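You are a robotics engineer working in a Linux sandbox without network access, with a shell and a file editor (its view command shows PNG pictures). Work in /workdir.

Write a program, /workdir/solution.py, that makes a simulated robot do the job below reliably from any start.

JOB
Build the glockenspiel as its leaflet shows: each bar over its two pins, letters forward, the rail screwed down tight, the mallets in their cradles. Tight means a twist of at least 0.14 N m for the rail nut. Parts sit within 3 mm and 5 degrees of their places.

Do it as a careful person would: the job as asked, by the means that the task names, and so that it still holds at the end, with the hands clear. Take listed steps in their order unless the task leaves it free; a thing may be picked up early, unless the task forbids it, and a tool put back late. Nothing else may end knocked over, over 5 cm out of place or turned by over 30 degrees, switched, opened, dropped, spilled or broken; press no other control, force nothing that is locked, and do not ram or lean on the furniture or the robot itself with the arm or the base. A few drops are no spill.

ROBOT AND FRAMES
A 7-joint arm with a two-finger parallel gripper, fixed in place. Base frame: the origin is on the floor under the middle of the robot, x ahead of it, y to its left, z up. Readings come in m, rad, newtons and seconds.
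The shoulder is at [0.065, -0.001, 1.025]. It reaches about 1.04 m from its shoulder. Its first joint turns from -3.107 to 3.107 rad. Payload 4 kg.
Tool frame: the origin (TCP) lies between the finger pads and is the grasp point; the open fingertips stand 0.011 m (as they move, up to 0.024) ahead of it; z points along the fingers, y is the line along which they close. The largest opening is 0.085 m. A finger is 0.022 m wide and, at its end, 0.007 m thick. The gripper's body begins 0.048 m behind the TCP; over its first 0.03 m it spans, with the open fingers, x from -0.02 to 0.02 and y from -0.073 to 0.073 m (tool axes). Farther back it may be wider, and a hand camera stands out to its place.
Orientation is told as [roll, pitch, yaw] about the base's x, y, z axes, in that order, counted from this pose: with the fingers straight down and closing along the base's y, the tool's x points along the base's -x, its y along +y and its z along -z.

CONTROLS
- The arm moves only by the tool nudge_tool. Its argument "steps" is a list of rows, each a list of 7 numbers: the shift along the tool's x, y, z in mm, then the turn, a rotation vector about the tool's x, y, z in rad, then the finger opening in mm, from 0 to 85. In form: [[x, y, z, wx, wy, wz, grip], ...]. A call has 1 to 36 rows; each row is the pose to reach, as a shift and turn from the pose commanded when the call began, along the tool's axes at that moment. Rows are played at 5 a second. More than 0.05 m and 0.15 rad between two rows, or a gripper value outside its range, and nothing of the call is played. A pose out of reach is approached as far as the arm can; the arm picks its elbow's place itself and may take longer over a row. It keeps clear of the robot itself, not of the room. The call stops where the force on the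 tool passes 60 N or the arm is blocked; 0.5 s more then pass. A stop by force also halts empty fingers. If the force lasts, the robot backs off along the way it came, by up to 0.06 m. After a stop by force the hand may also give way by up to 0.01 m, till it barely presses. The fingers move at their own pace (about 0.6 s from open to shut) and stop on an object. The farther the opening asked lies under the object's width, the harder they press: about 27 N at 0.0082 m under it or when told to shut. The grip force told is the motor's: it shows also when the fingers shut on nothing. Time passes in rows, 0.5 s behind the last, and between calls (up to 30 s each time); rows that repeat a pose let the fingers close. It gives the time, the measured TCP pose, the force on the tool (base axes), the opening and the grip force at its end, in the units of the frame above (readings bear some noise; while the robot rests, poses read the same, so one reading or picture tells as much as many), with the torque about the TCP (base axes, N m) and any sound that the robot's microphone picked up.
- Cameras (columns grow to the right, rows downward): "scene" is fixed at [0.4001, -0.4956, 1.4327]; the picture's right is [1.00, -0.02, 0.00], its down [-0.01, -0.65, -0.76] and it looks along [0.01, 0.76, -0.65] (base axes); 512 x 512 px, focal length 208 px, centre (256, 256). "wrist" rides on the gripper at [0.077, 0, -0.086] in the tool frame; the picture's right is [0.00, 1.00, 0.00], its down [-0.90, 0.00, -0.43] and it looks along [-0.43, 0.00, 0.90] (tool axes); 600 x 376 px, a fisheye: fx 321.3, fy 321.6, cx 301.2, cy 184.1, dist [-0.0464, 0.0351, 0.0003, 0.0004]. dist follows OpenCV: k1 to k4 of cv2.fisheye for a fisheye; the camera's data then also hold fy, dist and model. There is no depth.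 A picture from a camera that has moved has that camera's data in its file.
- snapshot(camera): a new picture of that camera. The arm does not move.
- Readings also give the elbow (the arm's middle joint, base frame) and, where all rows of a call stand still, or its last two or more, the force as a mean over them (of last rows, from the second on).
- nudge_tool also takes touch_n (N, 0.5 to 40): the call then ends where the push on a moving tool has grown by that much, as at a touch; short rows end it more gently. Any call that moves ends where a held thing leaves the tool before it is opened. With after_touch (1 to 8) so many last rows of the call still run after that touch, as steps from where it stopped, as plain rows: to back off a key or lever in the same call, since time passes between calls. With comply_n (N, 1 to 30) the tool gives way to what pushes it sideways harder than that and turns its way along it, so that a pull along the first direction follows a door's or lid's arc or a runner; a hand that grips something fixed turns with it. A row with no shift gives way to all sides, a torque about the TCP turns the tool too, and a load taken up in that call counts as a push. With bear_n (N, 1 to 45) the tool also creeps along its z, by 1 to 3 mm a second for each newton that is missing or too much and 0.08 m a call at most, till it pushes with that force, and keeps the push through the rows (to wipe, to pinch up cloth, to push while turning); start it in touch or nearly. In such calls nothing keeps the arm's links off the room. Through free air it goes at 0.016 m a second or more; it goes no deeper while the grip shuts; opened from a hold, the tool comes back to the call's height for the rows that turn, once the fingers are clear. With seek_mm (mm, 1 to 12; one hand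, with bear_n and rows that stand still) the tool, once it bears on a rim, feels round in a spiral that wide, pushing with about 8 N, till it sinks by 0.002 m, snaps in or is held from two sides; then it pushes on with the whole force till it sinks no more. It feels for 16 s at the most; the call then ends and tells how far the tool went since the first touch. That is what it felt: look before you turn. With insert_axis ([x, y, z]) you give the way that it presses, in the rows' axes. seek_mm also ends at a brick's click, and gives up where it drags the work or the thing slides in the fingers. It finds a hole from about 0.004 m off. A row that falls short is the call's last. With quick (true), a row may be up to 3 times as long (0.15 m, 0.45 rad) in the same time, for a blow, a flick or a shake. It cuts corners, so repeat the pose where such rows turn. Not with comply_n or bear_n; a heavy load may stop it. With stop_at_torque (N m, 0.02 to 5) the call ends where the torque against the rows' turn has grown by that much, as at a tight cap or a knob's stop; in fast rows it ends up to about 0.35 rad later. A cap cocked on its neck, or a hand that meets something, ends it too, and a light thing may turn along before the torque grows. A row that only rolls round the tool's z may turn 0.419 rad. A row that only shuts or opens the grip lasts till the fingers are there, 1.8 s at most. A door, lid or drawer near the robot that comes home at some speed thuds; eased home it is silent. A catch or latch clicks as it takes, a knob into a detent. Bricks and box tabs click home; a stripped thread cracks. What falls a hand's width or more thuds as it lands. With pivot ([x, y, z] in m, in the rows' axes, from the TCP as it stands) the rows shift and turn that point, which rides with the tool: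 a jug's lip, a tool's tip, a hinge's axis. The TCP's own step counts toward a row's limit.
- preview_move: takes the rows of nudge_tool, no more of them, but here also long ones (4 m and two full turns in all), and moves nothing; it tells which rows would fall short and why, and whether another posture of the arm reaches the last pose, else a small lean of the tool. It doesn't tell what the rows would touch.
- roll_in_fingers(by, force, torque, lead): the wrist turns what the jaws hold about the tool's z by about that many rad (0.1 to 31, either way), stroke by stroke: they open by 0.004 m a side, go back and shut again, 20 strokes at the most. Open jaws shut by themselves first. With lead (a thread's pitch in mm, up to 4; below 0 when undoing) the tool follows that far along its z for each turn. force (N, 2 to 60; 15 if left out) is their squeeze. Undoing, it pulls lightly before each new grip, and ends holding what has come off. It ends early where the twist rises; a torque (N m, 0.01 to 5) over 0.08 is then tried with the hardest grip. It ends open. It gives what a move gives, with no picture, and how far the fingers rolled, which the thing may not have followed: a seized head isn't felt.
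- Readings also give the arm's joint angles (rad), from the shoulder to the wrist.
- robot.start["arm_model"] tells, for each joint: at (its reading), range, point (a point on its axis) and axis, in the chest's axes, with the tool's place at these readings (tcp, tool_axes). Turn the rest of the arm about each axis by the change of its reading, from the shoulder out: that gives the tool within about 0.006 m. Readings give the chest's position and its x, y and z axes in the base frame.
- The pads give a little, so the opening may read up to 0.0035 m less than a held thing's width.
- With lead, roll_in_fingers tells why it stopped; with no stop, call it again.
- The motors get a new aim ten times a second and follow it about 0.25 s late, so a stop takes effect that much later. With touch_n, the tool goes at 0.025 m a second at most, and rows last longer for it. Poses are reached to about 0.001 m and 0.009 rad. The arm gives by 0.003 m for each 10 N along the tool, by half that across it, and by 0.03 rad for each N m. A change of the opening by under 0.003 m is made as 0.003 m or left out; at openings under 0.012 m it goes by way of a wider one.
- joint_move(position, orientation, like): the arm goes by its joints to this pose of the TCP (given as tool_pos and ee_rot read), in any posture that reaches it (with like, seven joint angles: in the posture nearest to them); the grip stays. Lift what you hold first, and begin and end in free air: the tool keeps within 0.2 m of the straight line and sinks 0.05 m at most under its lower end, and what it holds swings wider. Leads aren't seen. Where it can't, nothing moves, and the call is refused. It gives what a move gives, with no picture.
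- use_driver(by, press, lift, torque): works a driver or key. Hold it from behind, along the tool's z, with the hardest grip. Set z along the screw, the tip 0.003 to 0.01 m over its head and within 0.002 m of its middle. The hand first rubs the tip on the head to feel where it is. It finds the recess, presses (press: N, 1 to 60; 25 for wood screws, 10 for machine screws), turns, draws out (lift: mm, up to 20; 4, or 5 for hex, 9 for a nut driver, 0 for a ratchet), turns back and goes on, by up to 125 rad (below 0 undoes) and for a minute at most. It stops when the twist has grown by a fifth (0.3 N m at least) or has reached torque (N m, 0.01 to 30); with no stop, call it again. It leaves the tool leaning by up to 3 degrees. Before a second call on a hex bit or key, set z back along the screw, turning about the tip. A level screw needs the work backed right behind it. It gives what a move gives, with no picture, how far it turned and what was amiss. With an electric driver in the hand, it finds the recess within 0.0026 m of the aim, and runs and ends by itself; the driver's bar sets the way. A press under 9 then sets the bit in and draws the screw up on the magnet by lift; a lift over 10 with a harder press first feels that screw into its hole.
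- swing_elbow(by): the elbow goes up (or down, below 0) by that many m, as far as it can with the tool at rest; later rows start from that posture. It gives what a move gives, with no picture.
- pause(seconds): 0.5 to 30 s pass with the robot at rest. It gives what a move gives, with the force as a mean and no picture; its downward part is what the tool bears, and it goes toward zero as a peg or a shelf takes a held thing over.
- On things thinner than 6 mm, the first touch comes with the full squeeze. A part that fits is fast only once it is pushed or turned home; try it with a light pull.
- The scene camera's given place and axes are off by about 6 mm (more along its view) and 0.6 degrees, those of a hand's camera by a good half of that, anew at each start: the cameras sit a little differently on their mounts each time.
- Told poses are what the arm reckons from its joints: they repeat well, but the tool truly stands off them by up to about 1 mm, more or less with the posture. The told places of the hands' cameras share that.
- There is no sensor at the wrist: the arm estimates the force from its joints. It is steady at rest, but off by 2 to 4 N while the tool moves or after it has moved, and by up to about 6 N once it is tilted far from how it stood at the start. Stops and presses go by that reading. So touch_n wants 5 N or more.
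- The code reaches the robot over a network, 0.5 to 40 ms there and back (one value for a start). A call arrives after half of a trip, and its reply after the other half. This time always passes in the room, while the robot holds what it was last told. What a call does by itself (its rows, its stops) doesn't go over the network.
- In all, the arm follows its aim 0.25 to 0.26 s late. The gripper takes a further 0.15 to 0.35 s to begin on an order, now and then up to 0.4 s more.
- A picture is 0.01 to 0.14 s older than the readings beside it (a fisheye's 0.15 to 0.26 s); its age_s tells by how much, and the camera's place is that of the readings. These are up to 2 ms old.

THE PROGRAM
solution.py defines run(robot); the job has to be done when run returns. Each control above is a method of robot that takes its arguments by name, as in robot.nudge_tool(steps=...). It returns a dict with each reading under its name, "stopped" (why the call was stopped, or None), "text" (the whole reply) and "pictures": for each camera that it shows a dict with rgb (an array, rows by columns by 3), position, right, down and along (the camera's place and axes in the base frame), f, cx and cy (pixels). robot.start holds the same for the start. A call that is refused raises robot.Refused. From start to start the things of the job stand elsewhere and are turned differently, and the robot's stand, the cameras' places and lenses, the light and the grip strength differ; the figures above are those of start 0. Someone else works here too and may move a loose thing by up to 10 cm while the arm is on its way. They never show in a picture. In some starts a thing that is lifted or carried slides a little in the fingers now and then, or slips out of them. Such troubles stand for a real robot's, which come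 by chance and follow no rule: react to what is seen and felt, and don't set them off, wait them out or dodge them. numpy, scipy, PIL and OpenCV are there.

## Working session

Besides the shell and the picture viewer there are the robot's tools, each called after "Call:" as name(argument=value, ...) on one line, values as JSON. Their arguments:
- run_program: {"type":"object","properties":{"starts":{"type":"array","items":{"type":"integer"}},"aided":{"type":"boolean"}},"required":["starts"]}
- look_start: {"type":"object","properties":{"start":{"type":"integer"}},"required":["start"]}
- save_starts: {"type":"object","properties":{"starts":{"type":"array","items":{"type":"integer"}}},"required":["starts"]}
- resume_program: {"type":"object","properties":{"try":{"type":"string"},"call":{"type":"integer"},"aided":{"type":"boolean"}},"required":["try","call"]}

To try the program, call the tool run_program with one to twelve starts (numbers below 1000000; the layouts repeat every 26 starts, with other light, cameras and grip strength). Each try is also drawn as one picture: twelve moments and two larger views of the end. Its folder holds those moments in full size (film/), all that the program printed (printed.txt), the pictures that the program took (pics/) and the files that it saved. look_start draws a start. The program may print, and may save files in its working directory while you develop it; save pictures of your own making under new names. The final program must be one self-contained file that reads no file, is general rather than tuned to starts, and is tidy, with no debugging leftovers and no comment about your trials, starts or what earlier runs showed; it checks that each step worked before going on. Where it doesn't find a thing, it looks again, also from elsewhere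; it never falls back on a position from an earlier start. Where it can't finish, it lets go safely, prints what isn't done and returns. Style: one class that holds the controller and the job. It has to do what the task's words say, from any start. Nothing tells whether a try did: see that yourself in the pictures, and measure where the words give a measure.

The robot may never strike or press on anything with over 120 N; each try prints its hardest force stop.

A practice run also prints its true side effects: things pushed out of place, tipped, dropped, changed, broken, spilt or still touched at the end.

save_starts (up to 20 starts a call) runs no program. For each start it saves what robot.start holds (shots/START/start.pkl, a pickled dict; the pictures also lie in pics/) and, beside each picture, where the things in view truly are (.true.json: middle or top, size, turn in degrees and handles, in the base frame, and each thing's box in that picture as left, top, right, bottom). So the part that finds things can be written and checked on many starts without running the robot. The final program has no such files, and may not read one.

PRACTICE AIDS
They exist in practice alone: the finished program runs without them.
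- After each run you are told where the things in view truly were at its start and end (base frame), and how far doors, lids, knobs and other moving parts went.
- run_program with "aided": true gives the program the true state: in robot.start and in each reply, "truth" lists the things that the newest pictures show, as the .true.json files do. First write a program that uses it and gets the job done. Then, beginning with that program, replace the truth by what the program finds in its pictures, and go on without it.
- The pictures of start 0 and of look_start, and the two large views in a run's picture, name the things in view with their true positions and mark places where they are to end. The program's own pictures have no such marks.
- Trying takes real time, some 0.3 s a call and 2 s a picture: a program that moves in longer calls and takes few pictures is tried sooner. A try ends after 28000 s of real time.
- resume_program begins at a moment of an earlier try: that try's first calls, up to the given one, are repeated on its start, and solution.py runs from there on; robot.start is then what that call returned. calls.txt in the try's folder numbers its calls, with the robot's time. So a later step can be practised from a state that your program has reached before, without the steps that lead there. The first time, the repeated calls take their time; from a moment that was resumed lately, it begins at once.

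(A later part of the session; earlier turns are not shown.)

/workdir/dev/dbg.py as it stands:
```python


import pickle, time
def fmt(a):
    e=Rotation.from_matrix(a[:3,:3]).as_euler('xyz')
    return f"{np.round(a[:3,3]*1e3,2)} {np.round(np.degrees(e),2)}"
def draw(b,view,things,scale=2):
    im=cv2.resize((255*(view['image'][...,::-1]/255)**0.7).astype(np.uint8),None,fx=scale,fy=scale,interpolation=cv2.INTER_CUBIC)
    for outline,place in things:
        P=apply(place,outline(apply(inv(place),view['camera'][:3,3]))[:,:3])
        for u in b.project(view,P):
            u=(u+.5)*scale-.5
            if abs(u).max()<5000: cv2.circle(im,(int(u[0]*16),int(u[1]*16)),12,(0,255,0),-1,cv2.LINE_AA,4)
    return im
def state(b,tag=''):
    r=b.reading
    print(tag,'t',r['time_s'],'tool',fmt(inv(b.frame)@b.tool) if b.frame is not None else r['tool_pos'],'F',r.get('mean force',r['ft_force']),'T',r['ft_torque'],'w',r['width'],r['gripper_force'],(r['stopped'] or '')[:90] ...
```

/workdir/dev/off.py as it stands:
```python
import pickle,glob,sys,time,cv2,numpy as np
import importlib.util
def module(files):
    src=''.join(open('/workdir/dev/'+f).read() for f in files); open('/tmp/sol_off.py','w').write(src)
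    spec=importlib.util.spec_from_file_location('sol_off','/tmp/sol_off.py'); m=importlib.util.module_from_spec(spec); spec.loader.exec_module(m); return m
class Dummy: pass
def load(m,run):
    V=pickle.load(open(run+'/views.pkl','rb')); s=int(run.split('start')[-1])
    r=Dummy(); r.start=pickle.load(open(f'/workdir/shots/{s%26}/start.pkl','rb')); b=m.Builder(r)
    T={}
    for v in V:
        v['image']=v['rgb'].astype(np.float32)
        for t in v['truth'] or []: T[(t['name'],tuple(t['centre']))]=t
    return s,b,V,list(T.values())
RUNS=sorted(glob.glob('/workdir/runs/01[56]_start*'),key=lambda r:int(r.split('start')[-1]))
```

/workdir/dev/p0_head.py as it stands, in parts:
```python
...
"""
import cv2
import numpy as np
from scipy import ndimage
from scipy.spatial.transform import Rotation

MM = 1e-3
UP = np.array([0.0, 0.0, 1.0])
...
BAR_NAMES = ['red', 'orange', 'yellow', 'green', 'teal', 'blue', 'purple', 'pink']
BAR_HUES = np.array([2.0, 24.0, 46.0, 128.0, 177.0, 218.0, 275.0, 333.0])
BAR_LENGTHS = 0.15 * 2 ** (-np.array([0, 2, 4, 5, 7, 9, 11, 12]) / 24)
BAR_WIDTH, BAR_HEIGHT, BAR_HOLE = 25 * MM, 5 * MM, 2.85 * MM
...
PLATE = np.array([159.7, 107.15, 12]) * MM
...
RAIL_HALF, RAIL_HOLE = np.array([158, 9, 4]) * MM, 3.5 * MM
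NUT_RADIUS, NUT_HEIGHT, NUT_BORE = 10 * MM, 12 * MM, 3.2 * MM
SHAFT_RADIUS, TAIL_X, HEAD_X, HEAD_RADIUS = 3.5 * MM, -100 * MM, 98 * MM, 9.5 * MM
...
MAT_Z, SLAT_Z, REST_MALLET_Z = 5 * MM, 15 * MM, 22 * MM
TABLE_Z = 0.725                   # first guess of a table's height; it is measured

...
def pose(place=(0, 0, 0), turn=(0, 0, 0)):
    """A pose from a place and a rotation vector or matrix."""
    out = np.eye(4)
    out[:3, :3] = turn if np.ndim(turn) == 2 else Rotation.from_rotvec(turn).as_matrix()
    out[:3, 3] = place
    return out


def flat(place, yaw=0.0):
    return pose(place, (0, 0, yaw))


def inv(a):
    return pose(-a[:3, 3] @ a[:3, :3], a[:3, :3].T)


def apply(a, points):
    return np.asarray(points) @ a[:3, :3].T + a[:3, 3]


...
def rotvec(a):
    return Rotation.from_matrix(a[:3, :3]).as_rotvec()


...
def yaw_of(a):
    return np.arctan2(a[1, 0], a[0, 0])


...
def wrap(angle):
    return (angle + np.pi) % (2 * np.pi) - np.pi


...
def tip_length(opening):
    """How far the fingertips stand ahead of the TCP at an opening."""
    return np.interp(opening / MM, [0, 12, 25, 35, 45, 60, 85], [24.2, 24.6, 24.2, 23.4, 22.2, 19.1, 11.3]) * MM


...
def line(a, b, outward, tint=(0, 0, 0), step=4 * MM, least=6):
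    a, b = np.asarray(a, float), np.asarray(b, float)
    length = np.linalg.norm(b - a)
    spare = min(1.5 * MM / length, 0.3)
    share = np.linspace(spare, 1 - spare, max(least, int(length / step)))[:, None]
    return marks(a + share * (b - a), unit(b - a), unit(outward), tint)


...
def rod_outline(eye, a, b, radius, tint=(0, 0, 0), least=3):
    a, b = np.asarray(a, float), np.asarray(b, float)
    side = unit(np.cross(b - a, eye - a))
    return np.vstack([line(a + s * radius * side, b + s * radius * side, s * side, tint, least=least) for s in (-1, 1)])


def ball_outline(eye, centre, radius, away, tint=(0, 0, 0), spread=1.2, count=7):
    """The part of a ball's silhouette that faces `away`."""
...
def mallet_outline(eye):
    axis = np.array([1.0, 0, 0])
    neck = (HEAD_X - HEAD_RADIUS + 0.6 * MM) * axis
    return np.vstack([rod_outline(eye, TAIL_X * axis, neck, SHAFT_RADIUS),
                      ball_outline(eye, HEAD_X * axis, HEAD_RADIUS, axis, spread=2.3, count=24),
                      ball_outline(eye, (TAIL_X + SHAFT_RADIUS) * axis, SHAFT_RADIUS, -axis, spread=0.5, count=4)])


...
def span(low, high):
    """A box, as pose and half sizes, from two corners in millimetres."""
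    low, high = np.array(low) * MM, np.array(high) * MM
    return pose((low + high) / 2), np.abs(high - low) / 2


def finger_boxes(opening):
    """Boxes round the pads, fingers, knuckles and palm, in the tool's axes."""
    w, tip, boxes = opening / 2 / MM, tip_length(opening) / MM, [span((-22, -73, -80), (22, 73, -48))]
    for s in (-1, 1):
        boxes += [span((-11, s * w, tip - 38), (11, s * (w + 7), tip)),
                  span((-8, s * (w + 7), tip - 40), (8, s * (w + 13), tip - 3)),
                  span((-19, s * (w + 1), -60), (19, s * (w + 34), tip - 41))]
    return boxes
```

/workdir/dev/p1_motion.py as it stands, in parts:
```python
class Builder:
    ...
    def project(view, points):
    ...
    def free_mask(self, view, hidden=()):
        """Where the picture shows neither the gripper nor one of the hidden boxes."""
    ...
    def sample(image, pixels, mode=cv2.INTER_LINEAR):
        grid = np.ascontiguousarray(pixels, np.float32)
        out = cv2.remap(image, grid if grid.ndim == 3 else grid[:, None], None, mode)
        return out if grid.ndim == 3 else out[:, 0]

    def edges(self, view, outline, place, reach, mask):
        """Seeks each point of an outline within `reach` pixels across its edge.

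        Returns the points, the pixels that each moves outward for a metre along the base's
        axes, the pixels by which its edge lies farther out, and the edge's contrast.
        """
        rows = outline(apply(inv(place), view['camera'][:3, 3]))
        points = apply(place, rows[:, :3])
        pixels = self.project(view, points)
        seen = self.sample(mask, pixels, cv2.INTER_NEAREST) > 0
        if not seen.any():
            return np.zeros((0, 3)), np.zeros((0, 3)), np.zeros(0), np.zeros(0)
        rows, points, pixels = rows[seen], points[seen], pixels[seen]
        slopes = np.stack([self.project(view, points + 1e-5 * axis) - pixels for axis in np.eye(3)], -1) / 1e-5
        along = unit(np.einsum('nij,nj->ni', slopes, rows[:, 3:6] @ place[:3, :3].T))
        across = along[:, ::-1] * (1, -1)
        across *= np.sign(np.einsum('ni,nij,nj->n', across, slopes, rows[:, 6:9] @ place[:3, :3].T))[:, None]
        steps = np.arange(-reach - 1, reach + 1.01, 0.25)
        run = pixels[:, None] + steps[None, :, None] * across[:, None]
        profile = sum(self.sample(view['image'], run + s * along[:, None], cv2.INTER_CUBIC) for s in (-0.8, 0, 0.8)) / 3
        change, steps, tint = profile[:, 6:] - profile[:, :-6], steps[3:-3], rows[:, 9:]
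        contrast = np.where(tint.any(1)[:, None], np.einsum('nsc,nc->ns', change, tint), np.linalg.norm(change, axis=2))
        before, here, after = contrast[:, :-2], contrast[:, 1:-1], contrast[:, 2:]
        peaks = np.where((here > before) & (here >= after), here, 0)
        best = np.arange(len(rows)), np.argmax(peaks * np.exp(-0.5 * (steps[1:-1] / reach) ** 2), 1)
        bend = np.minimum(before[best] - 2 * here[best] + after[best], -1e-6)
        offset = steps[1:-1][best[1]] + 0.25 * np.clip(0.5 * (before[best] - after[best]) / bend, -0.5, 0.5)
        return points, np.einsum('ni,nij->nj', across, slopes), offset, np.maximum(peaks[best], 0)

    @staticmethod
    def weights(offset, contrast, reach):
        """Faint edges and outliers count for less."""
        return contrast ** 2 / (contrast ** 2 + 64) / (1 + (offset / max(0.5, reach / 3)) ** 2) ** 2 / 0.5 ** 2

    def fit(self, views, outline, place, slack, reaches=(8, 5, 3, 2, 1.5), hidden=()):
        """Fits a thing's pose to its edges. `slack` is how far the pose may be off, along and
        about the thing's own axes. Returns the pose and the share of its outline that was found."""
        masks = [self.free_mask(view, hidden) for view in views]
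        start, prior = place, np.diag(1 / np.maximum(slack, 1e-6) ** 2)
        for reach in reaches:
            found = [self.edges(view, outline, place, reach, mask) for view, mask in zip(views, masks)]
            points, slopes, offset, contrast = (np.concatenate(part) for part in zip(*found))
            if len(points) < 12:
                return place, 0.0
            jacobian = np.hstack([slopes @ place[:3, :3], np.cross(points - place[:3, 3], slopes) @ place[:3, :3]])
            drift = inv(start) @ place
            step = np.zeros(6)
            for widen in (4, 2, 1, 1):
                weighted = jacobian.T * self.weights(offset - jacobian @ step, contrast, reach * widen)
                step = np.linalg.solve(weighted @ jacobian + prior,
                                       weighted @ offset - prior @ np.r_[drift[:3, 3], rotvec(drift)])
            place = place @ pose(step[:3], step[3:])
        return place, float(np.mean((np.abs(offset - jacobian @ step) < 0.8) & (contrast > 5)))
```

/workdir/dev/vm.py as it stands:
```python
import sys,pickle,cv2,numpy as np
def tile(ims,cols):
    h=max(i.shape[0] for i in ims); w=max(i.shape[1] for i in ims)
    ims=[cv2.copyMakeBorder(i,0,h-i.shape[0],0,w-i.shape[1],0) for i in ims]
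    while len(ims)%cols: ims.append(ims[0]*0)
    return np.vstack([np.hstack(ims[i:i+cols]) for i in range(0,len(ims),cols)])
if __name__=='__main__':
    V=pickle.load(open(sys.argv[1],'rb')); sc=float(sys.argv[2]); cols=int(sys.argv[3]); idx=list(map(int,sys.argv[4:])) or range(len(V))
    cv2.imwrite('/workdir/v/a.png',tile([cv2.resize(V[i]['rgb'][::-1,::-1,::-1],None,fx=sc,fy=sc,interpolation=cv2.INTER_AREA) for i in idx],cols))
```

```bash
cd /workdir/dev && mkdir -p old && cp p0_head.py p1_motion.py old/ && python3 - <<'EOF'
s=open('p0_head.py').read()
s=s.replace("import cv2\nimport numpy as np\nfrom scipy import ndimage\n","from functools import partial\nfrom types import SimpleNamespace\n\nimport cv2\nimport numpy as np\nfrom scipy.optimize import least_squares\n")
s=s.replace("BAR_HUES = np.array([2.0, 24.0, 46.0, 128.0, 177.0, 218.0, 275.0, 333.0])","BAR_HUES = [(-7, 13), (16, 36), (37, 70), (105, 145), (152, 195), (203, 235), (258, 320), (325, 355)]")
s=s.replace("NUT_RADIUS, NUT_HEIGHT, NUT_BORE = 10 * MM","NUT_RADIUS, NUT_HEIGHT, NUT_BORE = 10.4 * MM")
s=s.replace("TABLE_Z = 0.725 ","LEAFLET_HALF, LEAFLET_LEAN = np.array([210, 164, 2]) * MM, 0.63\nTABLE_Z = 0.725 ")
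a=s.index("def finger_boxes"); 
s=s[:a]+'''def finger_boxes(opening):
    """Boxes round the pads, fingers and knuckles, in the tool's axes."""
    w, tip, boxes = opening / 2 / MM, tip_length(opening) / MM, []
    for s in (-1, 1):
        boxes += [span((-11, s * w, tip - 38), (11, s * (w + 7), tip)),
                  span((-8, s * (w + 7), tip - 40), (8, s * (w + 13), tip - 3)),
                  span((-19, s * (w + 1), -60), (19, s * (w + 34), tip - 41))]
    return boxes


'''
s=s.replace('''    return np.vstack([rod_outline(eye, TAIL_X * axis, neck, SHAFT_RADIUS),
                      ball_outline(eye, HEAD_X * axis, HEAD_RADIUS, axis, spread=2.3, count=24),
                      ball_outline(eye, (TAIL_X + SHAFT_RADIUS) * axis, SHAFT_RADIUS, -axis, spread=0.5, count=4)])
''','''    return np.vstack([rod_outline(eye, TAIL_X * axis, neck, SHAFT_RADIUS, (-1, 0, 0.4)),
                      ball_outline(eye, HEAD_X * axis, HEAD_RADIUS, axis, (0.6, 0.6, 0.6), spread=2.3, count=30),
                      ball_outline(eye, (TAIL_X + SHAFT_RADIUS) * axis, SHAFT_RADIUS, -axis, (-1, 0, 0.4), 0.5, 4)])


def leaflet_outline(eye):
    """The leaflet has its origin on the table under the middle of its lower edge."""
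    left, up = np.array([-LEAFLET_HALF[0], 0, 0]), np.array([0, np.sin(LEAFLET_LEAN), np.cos(LEAFLET_LEAN)])
    return np.vstack([line(left, -left, -up, step=8 * MM)] +
                     [line(s * left, s * left + 2 * LEAFLET_HALF[1] * up, s * left, step=8 * MM) for s in (-1, 1)])
''')
open('p0_head.py','w').write(s)
s=open('p1_motion.py').read()
s=s.replace("""        axes, the pixels by which its edge lies farther out, and the edge's contrast.
""","""        axes, the pixels by which its edge lies farther out, the edge's contrast, and on which
        side it is darker.
""")
s=s.replace("return np.zeros((0, 3)), np.zeros((0, 3)), np.zeros(0), np.zeros(0)","return np.zeros((0, 3)), np.zeros((0, 3)), np.zeros(0), np.zeros(0), np.zeros(0)")
s=s.replace("""        return points, np.einsum('ni,nij->nj', across, slopes), offset, np.maximum(peaks[best], 0)
""","""        darker = np.tanh(-change[:, 1:-1][best].mean(1) / 25)
        return points, np.einsum('ni,nij->nj', across, slopes), offset, np.maximum(peaks[best], 0), darker
""")
a=s.index("    def fit(")
s=s[:a]+'''    def fit(self, views, outline, place, slack, reaches=(8, 5, 3, 2, 1.5), hidden=()):
        """Fits a thing's pose to its edges. `slack` is how far the pose may be off, along and
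        about the thing's own axes, in mm and mrad. Bright things may look a little larger than
        they are. Returns the pose and the share of its outline in view that was found."""
        masks = [self.free_mask(view, hidden) for view in views]
        start, prior = place, np.diag(1 / np.r_[np.maximum(slack, 0.01) * MM, 0.3] ** 2)
        for reach in reaches:
            found = [self.edges(view, outline, place, reach, mask) for view, mask in zip(views, masks)]
            points, slopes, offset, contrast, darker = (np.concatenate(part) for part in zip(*found))
            if len(points) < 20:
                return place, 0.0
            turning = np.cross(points - place[:3, 3], slopes)
            jacobian = np.column_stack([slopes @ place[:3, :3], turning @ place[:3, :3], darker])
            drift = inv(start) @ place
            step = np.zeros(7)
            for widen in (4, 2, 1, 1):
                weighted = jacobian.T * self.weights(offset - jacobian @ step, contrast, reach * widen)
                step = np.linalg.solve(weighted @ jacobian + prior,
                                       weighted @ offset - prior @ np.r_[drift[:3, 3], rotvec(drift), 0])
            place = place @ pose(step[:3], step[3:6])
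        return place, float(np.mean((np.abs(offset - jacobian @ step) < 0.8) & (contrast > 4)))

'''
open('p1_motion.py','w').write(s)
EOF
cat > t_cal.py <<'EOF'
from off import *
from scipy.optimize import least_squares
m=module(['p0_head.py','p1_motion.py','dbg.py']); globals().update({k:v for k,v in vars(m).items() if not k.startswith('__')})
out={}
for r in RUNS:
    s,b,V,T=load(m,r)
    t=[t for t in T if t['name']=='glockenspiel frame'][0]; F=flat((*t['centre'][:2],0.725),np.radians(t['yaw']))
    C=[];qs=[]
    for v in V:
        if v['tag']=='cal':
            Fi,q=b.fit([v],frame_outline,F,(8,8,8,10,10,30),reaches=(16,10,6,4,3,2,1.5)); C.append((v,Fi)); qs.append(round(q,2))
    pts=np.array([(x,y,0.025) for x in (-.12,.12) for y in (-.05,.07)])
    def res(p,zw=0):
        X=pose(p[:3],p[3:6]); G=flat(p[6:9],p[9])
        return np.concatenate([(apply(v['told']@X@inv(v['told'])@Fi,pts)-apply(G,pts)).ravel()/0.8e-3 for v,Fi in C]+[p[:3]/4e-3,p[3:6]/0.007,[zw*(p[8]-0.7247)/0.3e-3]])
    p0=np.r_[np.zeros(6),F[:3,3],yaw_of(F)]
    p=least_squares(res,p0,x_scale=1e-3).x; p2=least_squares(res,p0,x_scale=1e-3,args=(1,)).x
    print(s,qs,np.round(p[:6]*1e3,1),'z',round(p[8]*1e3,1),'rms',round(res(p)[:-7].std()*0.8,2),'| with z',np.round(p2[:6]*1e3,1),round(res(p2)[:-7].std()*0.8,2),np.round((p2[6:8]-t['centre'][:2])*1e3,1))
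    out[s]=(pose(p2[:3],p2[3:6]),flat(p2[6:9],p2[9]))
pickle.dump(out,open('cal.pkl','wb'))
EOF
python3 t_cal.py
```

```text
5 [0.97, 0.98, 0.99, 0.96, 0.97] [-0.2 -0.2  2.7 -2.8 -5.4  1.9] z 725.5 rms 0.27 | with z [-0.2 -0.3  3.3 -2.6 -5.4  1.9] 0.28 [ 0.2 -0.4]
8 [0.97, 0.98, 0.99, 0.96, 0.97] [ 0.8 -0.8 -0.9  1.3  1.4 -4.1] z 724.6 rms 0.22 | with z [ 0.8 -0.8 -0.9  1.3  1.4 -4.1] 0.22 [-0.7  0.5]
9 [0.97, 0.98, 0.98, 0.96, 0.97] [ 1.9  1.9 -5.6  2.9 -2.1  2.6] z 725.2 rms 0.15 | with z [ 1.9  1.8 -5.2  3.  -2.1  2.6] 0.17 [0.1 0.7]
12 [0.94, 0.97, 0.95, 0.94, 0.95] [-1.1  3.2  3.8 -7.1  2.   0.9] z 725.6 rms 0.22 | with z [-1.1  3.   4.5 -6.9  2.   0.8] 0.23 [-1.4  1.1]
13 [0.92, 0.94, 0.98, 0.94, 0.94] [ 3.1 -1.5  4.3 -9.7 -6.8 -0.6] z 725.2 rms 0.2 | with z [ 3.1 -1.6  4.6 -9.6 -6.8 -0.6] 0.2 [0.5 0.1]
16 [0.91, 0.93, 0.94, 0.94, 0.92] [-0.3 -0.1  3.7 -2.7  1.6  3.1] z 724.5 rms 0.31 | with z [-0.3 -0.   3.5 -2.7  1.6  3.1] 0.31 [0.1 0.8]
20 [0.97, 0.98, 0.99, 0.97, 0.97] [-2.   2.   4.2  0.6 -4.6  1.5] z 725.6 rms 0.21 | with z [-2.   1.8  4.9  0.8 -4.6  1.5] 0.23 [ 0.3 -0.7]
21 [0.96, 0.98, 0.98, 0.97, 0.96] [ 1.5  2.6 -1.2 -7.  -1.1  1.4] z 725.3 rms 0.18 | with z [ 1.5  2.4 -0.7 -6.9 -1.1  1.4] 0.2 [-0.3  0.4]
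22 [0.96, 0.98, 0.99, 0.96, 0.97] [ 1.6  2.4  2.5 -2.3  2.5  3.4] z 725.1 rms 0.18 | with z [ 1.6  2.3  2.8 -2.2  2.5  3.4] 0.18 [ 0.1 -0.4]
23 [0.97, 0.97, 0.98, 0.96, 0.97] [-1.6  1.7  5.5 -1.1 -7.5  0.7] z 725.2 rms 0.2 | with z [-1.6  1.6  5.9 -1.  -7.5  0.7] 0.2 [ 0.1 -0.4]
24 [0.96, 0.96, 0.95, 0.93, 0.99] [ 1.3  1.5 -1.6 -5.4  4.7 -1.3] z 725.3 rms 0.29 | with z [ 1.2  1.3 -1.2 -5.6  4.7 -1.3] 0.3 [ 0.9 -1. ]
```

```bash
cd /workdir/dev && cat >> p0_head.py <<'EOF'
def make_part(kind, name, outline, half, width, rests, hues=None, blob=None):
    """`width` is what the fingers close on, `rests` the heights at which the part's origin may
    lie, the usual one first, and `blob` the length and width of its coloured face."""
    return SimpleNamespace(kind=kind, name=name, outline=outline, half=np.array(half), width=width,
                           rests=np.array(rests), hues=hues, blob=blob, pose=None, seat=None)


def make_kit():
    floors = np.array([0, MAT_Z, PLATE[2]])
    kit = [make_part('bar', f'{name} bar', partial(bar_outline, index=k), np.array([length, BAR_WIDTH, BAR_HEIGHT]) / 2,
                     BAR_WIDTH, np.r_[SLAT_Z, floors] + BAR_HEIGHT / 2, hues, (length, BAR_WIDTH))
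           for k, (name, length, hues) in enumerate(zip(BAR_NAMES, BAR_LENGTHS, BAR_HUES))]
    kit.append(make_part('rail', 'rail', rail_outline, RAIL_HALF, 2 * RAIL_HALF[1], floors + RAIL_HALF[2], (8, 34),
                         2 * RAIL_HALF[:2]))
    kit += [make_part('nut', f'{which} nut', nut_outline, (NUT_RADIUS, NUT_RADIUS, NUT_HEIGHT / 2), 20 * MM,
                      floors + NUT_HEIGHT / 2) for which in ('first', 'second')]
    kit += [make_part('mallet', f'{which} mallet', mallet_outline, (HEAD_X + HEAD_RADIUS, HEAD_RADIUS, HEAD_RADIUS),
                      2 * SHAFT_RADIUS, [REST_MALLET_Z], (12, 55), (192 * MM, 2 * SHAFT_RADIUS))
            for which in ('first', 'second')]
    return kit


EOF
cat > p2_find.py <<'EOF'
    # ---------------------------------------------------------------- finding things

    def overhead(self, view):
        """The picture laid flat on a plane just over the table, with a way back to places."""
        if 'overhead' not in view:
            eye, level = view['camera'][:3, 3], self.table + 15 * MM
            cell = max(eye[2] - level, 0.12) / 240
            steps = np.arange(-360, 361) * cell
            pixels = self.project(view, np.stack(np.broadcast_arrays(eye[0] + steps, eye[1] + steps[:, None], level), -1))
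            image = self.sample(view['image'], pixels)

            def place(at, z):
                return eye + (np.r_[eye[:2] + (np.array(at) - 360) * cell, level] - eye) * (eye[2] - z) / (eye[2] - level)

            hsv = cv2.cvtColor(cv2.GaussianBlur(image, (0, 0), 1.0) + 2, cv2.COLOR_RGB2HSV)
            view['overhead'] = SimpleNamespace(
                cell=cell, place=place, hue=hsv[..., 0], saturation=hsv[..., 1], shade=np.log(image.mean(2) + 4),
                seen=self.sample(self.free_mask(view), pixels, cv2.INTER_NEAREST) > 0)
        return view['overhead']

    def blobs(self, view, hues, size, z):
        """Poses of patches that have about these hues and this length and width."""
        plan, found = self.overhead(view), []
        (length, width), low = size, hues[0]
        coloured = plan.seen & ((plan.hue - low) % 360 < hues[1] - low)
        disc = [cv2.getStructuringElement(cv2.MORPH_ELLIPSE, (2 * round(r / plan.cell) + 1,) * 2)
                for r in (min(width / 6, 6 * MM), min(width / 4, 8 * MM))]
        for least in (0.72, 0.56, 0.44, 0.36, 0.29, 0.22):
            mask = (coloured & (plan.saturation > least)).astype(np.uint8)
            mask = cv2.morphologyEx(cv2.morphologyEx(mask, cv2.MORPH_CLOSE, disc[0]), cv2.MORPH_OPEN, disc[1])
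            for contour in cv2.findContours(mask, cv2.RETR_LIST, cv2.CHAIN_APPROX_SIMPLE)[0]:
                middle, sides, angle = cv2.minAreaRect(contour)
                long = max(sides) * plan.cell
                if not 0.7 * length < long < 1.2 * length:
                    continue
                moments = cv2.moments(contour)
                if not 0.55 * width < moments['m00'] * plan.cell ** 2 / long < 1.15 * width + 10 * MM:
                    continue
                yaw = np.radians(angle) + (sides[1] > sides[0]) * np.pi / 2
                if width < 10 * MM:
                    across = np.array([-np.sin(yaw), np.cos(yaw)])
                    middle += across * (across @ (np.array([moments['m10'], moments['m01']]) / moments['m00'] - middle))
                missing = (length - long) / 2
                for along in (0, missing, -missing) if missing > 5 * MM else (0,):
                    guess = flat(plan.place(middle, z), yaw) @ pose((along, 0, 0))
                    if all(np.linalg.norm(guess[:3, 3] - other[:3, 3]) > 3 * MM for other in found):
                        found.append(guess)
        return found

    def dark_spots(self, view, z):
        """Poses of dark round spots of a nut's size with a darker middle."""
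        plan = self.overhead(view)
        fine, bore, body, around = (cv2.GaussianBlur(plan.shade, (0, 0), s * MM / plan.cell) for s in (1.2, 3, 6, 12))
        clear = cv2.erode(plan.seen.astype(np.uint8), np.ones((round(16 * MM / plan.cell),) * 2)) > 0
        score = np.sqrt(np.maximum(bore - fine, 0) * np.maximum(around - body + 0.02, 0)) * clear
        rows, columns = np.nonzero((score == cv2.dilate(score, np.ones((11, 11)))) & (score > 0.03))
        return [flat(plan.place((columns[k], rows[k]), z + NUT_HEIGHT / 2) - UP * NUT_HEIGHT / 2)
                for k in np.argsort(-score[rows, columns])[:40]]

    def colours(self, view, place, points):
        """The colours at points of a thing, or None if they are not all in view."""
        pixels = self.project(view, apply(place, points))
        if self.sample(self.free_mask(view), pixels, cv2.INTER_NEAREST).all():
            return self.sample(view['image'], pixels)
        return None
EOF
cat > t_find.py <<'EOF'
from off import *
m=module(['p0_head.py','p1_motion.py','p2_find.py','dbg.py']); globals().update({k:v for k,v in vars(m).items() if not k.startswith('__')})
CAL=pickle.load(open('cal.pkl','rb'))
def tp(t): return flat(t['centre'],np.radians(t['yaw']))
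for r in RUNS:
    s,b,V,T=load(m,r); b.table=0.725; t0=time.time()
    Ft=tp([t for t in T if t['name']=='glockenspiel frame'][0]); line_=[]
    for v in V[:3]:
        res=[]
        for g in b.blobs(v,(15,45),2*PLATE[:2],b.table+PLATE[2]):
            for turn in (0,np.pi):
                P,q=b.fit([v],frame_outline,g@flat((0,0,-PLATE[2]),turn),(15,15,15,5,5,100),reaches=(10,6,4,3,2,1.5))
                e=inv(Ft)@P; res.append((round(q,2),bool(np.hypot(*e[:2,3])<0.015 and abs(yaw_of(e))<0.05)))
        line_.append((max([q for q,ok in res if ok],default=0),max([q for q,ok in res if not ok],default=0),len(res)))
    print(s,'frame',line_,round(time.time()-t0,1)); t0=time.time()
    b.trim,b.frame=CAL[s]; S=[v for v in V if v['tag']=='survey']
    for v in S: v['camera']=v['told']@b.trim
    out=[]
    for part in make_kit():
        if part.name.startswith('second'): continue
        name={'bar':'tone bar','rail':'keeper rail','nut':'rail nut','mallet':'mallet'}[part.kind]
        tt=[t for t in T if t['name']==name and (part.kind!='bar' or abs(t['size'][1]-2*part.half[0])<0.001)]
        good=[[] for t in tt]; bad=[0]; n=0
        for v in S:
            z=b.table+part.rests[0]
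            for g in (b.dark_spots(v,z) if part.kind=='nut' else b.blobs(v,part.hues,part.blob,z)):
                for turn in ((0,np.pi) if part.kind=='mallet' else (0,)):
                    P,q=b.fit([v],part.outline,g@flat((4*MM*(part.kind=='mallet'),0,0),turn),(8,8,5,5,5,100) if part.kind!='nut' else (3,3,3,0,0,0),reaches=(8,5,3,2,1.5) if part.kind!='nut' else (3,2,1.5)); n+=1
                    d=[np.linalg.norm(P[:2,3]-t['centre'][:2]) for t in tt]; k=int(np.argmin(d))
                    if d[k]<0.008 and (part.kind!='mallet' or abs(wrap(yaw_of(P)-np.radians(tt[k]['yaw'])))<0.1): good[k].append(round(q,2))
                    else: bad.append(round(q,2))
        out.append(f"{part.name.split()[-1 if part.kind!='bar' else 0]}:{[(max(g,default=0),len(g)) for g in good]}/{max(bad)}({n})")
    print('   ',' '.join(out),round(time.time()-t0,1))
EOF
python3 t_find.py
```

```text
5 frame [(0.98, 0.55, 2), (0.97, 0.54, 8), (0.93, 0.57, 4)] 0.9
    red:[(0.91, 2)]/0(2) orange:[(0.92, 2)]/0.8(34) yellow:[(1.0, 5)]/0.8(8) green:[(0.88, 5)]/0.69(8) teal:[(0.95, 3)]/0.85(13) blue:[(1.0, 4)]/0.76(7) purple:[(0.95, 4)]/0.81(8) pink:[(0.98, 2)]/0(2) rail:[(1.0, 1)]/0.77(4) nut:[(0.8, 1), (1.0, 1)]/0.74(240) mallet:[(0.91, 1), (0.97, 4)]/0.91(38) 3.4
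8 frame [(0.92, 0.56, 18), (0.96, 0.58, 12), (0.91, 0.55, 8)] 2.1
    red:[(0.96, 2)]/0.74(4) orange:[(1.0, 7)]/0.83(43) yellow:[(0.88, 3)]/0.89(6) green:[(0.91, 3)]/0.84(8) teal:[(0.96, 4)]/0.82(10) blue:[(0.87, 2)]/0.83(8) purple:[(0.99, 4)]/0.82(10) pink:[(0.97, 2)]/0.8(5) rail:[(0.98, 2)]/0.85(9) nut:[(0.98, 1), (0.9, 1)]/0.85(240) mallet:[(0.94, 4), (0.93, 1)]/0.96(34) 3.4
9 frame [(0.9, 0.54, 4), (0.97, 0.48, 6), (0.92, 0.6, 2)] 0.9
    red:[(1.0, 1)]/0.76(2) orange:[(1.0, 6)]/0.92(29) yellow:[(0.91, 2)]/0.89(6) green:[(0.87, 3)]/0.67(5) teal:[(0.89, 5)]/0.82(8) blue:[(0.81, 4)]/0.8(10) purple:[(0.97, 5)]/0.85(12) pink:[(1.0, 5)]/0.82(8) rail:[(1.0, 4)]/0(4) nut:[(0.96, 3), (1.0, 3)]/0.72(240) mallet:[(0.96, 3), (0.98, 4)]/0.97(66) 3.5
12 frame [(0, 0.28, 12), (0.89, 0.37, 4), (0.95, 0.6, 2)] 1.2
    red:[(0.95, 2)]/0.82(4) orange:[(0.99, 4)]/0.9(37) yellow:[(0.9, 4)]/0.89(9) green:[(0.93, 1)]/0.89(5) teal:[(0.92, 6)]/0.9(13) blue:[(0.95, 5)]/0.91(10) purple:[(0.99, 8)]/0.76(9) pink:[(0.86, 3)]/0.78(4) rail:[(0.96, 7)]/0.7(13) nut:[(0.9, 2), (0, 0)]/0.74(240) mallet:[(0.8, 3), (0.99, 4)]/0.97(40) 3.6
13 frame [(0.89, 0.51, 4), (0.92, 0.43, 2), (0.95, 0.46, 2)] 0.6
    red:[(0.95, 2)]/0(2) orange:[(0.88, 1)]/0.86(45) yellow:[(0.91, 5)]/0.76(6) green:[(1.0, 4)]/0.83(8) teal:[(0.99, 6)]/0.86(14) blue:[(0.99, 3)]/0.8(9) purple:[(0.98, 4)]/0.86(6) pink:[(1.0, 4)]/0.68(5) rail:[(0.92, 3)]/0.65(9) nut:[(1.0, 2), (0.86, 1)]/0.74(240) mallet:[(0.71, 1), (0.95, 3)]/0.96(32) 3.5
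16 frame [(0.89, 0.48, 4), (0.88, 0.56, 2), (0.87, 0.53, 4)] 0.7
    red:[(0.97, 1)]/0.84(5) orange:[(0.95, 1)]/0.87(51) yellow:[(0.89, 1)]/0.87(3) green:[(0.97, 3)]/0.82(5) teal:[(0.99, 4)]/0.8(8) blue:[(0.82, 3)]/0.82(9) purple:[(0.98, 8)]/0.78(12) pink:[(1.0, 3)]/0.7(4) rail:[(0.97, 5)]/0.92(18) nut:[(0.92, 2), (0.96, 2)]/0.8(240) mallet:[(0.76, 3), (0.96, 3)]/0.94(56) 4.0
20 frame [(0.98, 0.5, 8), (0.97, 0.5, 14), (0.92, 0.54, 2)] 1.4
    red:[(0.88, 2)]/0(2) orange:[(0.95, 2)]/0.79(29) yellow:[(0.99, 3)]/0.74(4) green:[(0.96, 2)]/0.67(7) teal:[(0.94, 6)]/0.88(14) blue:[(0.9, 3)]/0.82(8) purple:[(0.92, 3)]/0.87(9) pink:[(1.0, 2)]/0(2) rail:[(0.99, 4)]/0(4) nut:[(1.0, 2), (1.0, 2)]/0.74(240) mallet:[(0.93, 2), (0.95, 2)]/0.95(36) 3.4
21 frame [(0.93, 0.47, 4), (0.97, 0.41, 4), (0.96, 0.62, 10)] 1.2
    red:[(0.97, 1)]/0.82(4) orange:[(0.9, 5)]/0.8(38) yellow:[(0.97, 4)]/0.79(7) green:[(0.78, 2)]/0.83(5) teal:[(0.97, 1)]/0.8(8) blue:[(0.87, 3)]/0.82(9) purple:[(0.94, 1)]/0.83(7) pink:[(0.99, 4)]/0.87(6) rail:[(1.0, 5)]/0.8(7) nut:[(1.0, 1), (1.0, 2)]/0.74(240) mallet:[(0.96, 4), (0.95, 4)]/0.96(54) 3.6
22 frame [(0.96, 0.53, 4), (0.96, 0.52, 8), (0.96, 0.64, 8)] 1.2
    red:[(0.88, 2)]/0(2) orange:[(0.95, 4)]/0.87(29) yellow:[(0.91, 2)]/0.87(4) green:[(0.9, 2)]/0.69(4) teal:[(1.0, 3)]/0.89(10) blue:[(0.98, 3)]/0.81(7) purple:[(1.0, 6)]/0.89(11) pink:[(1.0, 2)]/0(2) rail:[(0.97, 3)]/0.63(6) nut:[(1.0, 2), (0.98, 3)]/0.76(240) mallet:[(0.96, 3), (0.96, 2)]/0.96(50) 3.3
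23 frame [(0.97, 0.5, 2), (0.97, 0.54, 14), (0.9, 0.58, 4)] 1.2
    red:[(0.95, 2)]/0.59(5) orange:[(0.93, 2)]/0.87(21) yellow:[(0.89, 2)]/0.91(7) green:[(0.98, 6)]/0.74(9) teal:[(0.98, 4)]/0.85(7) blue:[(0.85, 5)]/0.82(9) purple:[(1.0, 5)]/0.91(10) pink:[(1.0, 4)]/0.75(8) rail:[(0.99, 3)]/0.86(8) nut:[(0.96, 2), (1.0, 1)]/0.83(240) mallet:[(0.95, 4), (0.97, 3)]/0.95(44) 3.5
24 frame [(0.87, 0.54, 2), (0.88, 0.57, 2), (0.89, 0.48, 2)] 0.5
    red:[(0.86, 2)]/0.77(4) orange:[(0.94, 2)]/0.87(45) yellow:[(0.93, 2)]/0.89(4) green:[(0.94, 3)]/0.73(7) teal:[(0.96, 7)]/0.84(12) blue:[(0.8, 2)]/0.81(8) purple:[(0.98, 7)]/0.75(11) pink:[(0.99, 5)]/0.8(8) rail:[(0.97, 5)]/0.82(18) nut:[(0.98, 2), (0.98, 1)]/0.78(240) mallet:[(0.83, 3), (0.93, 3)]/0.87(68) 4.0
```

```bash
cd /workdir/dev && python3 - <<'EOF'
from off import *
from vm import tile
m=module(['p0_head.py','p1_motion.py','p2_find.py','dbg.py']); globals().update({k:v for k,v in vars(m).items() if not k.startswith('__')})
CAL=pickle.load(open('cal.pkl','rb')); ims=[]; ms=[]
for r in RUNS:
    s,b,V,T=load(m,r); b.trim,b.frame=CAL[s]; S=[v for v in V if v['tag']=='survey']
    for v in S: v['camera']=v['told']@b.trim
    for t in T:
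        if t['name']=='rail nut' or (t['name']=='mallet' and s in (13,16)):
            best=sorted(S,key=lambda v:np.linalg.norm(v['camera'][:3,3]-t['centre'])+1e3*(1-b.sample(b.free_mask(v),b.project(v,np.array([t['centre']])),cv2.INTER_NEAREST)[0]))[0]
            u=b.project(best,np.array(t['centre'])).astype(int); im=cv2.copyMakeBorder((255*(best['rgb'][...,::-1]/255)**0.7).astype(np.uint8),150,150,150,150,0)
            if t['name']=='rail nut':
                c=cv2.resize(im[u[1]+125:u[1]+175,u[0]+125:u[0]+175],(120,120),interpolation=cv2.INTER_CUBIC); cv2.putText(c,str(s),(2,12),0,0.45,(0,255,255)); ims.append(c)
                if t['tilt']: print(s,t)
            else: ms.append(cv2.resize(im[u[1]+100:u[1]+200,u[0]:u[0]+300],(330,110)))
cv2.imwrite('/workdir/v/a.png',np.vstack([tile(ims,11),tile(ms,4)]))
EOF
```

```text
12 {'name': 'rail nut', 'centre': [0.888, -0.113, 0.735], 'size': [0.02, 0.02, 0.012], 'yaw': 94.0, 'tilt': 22, 'foot_top_z': [0.724, 0.745]}
```

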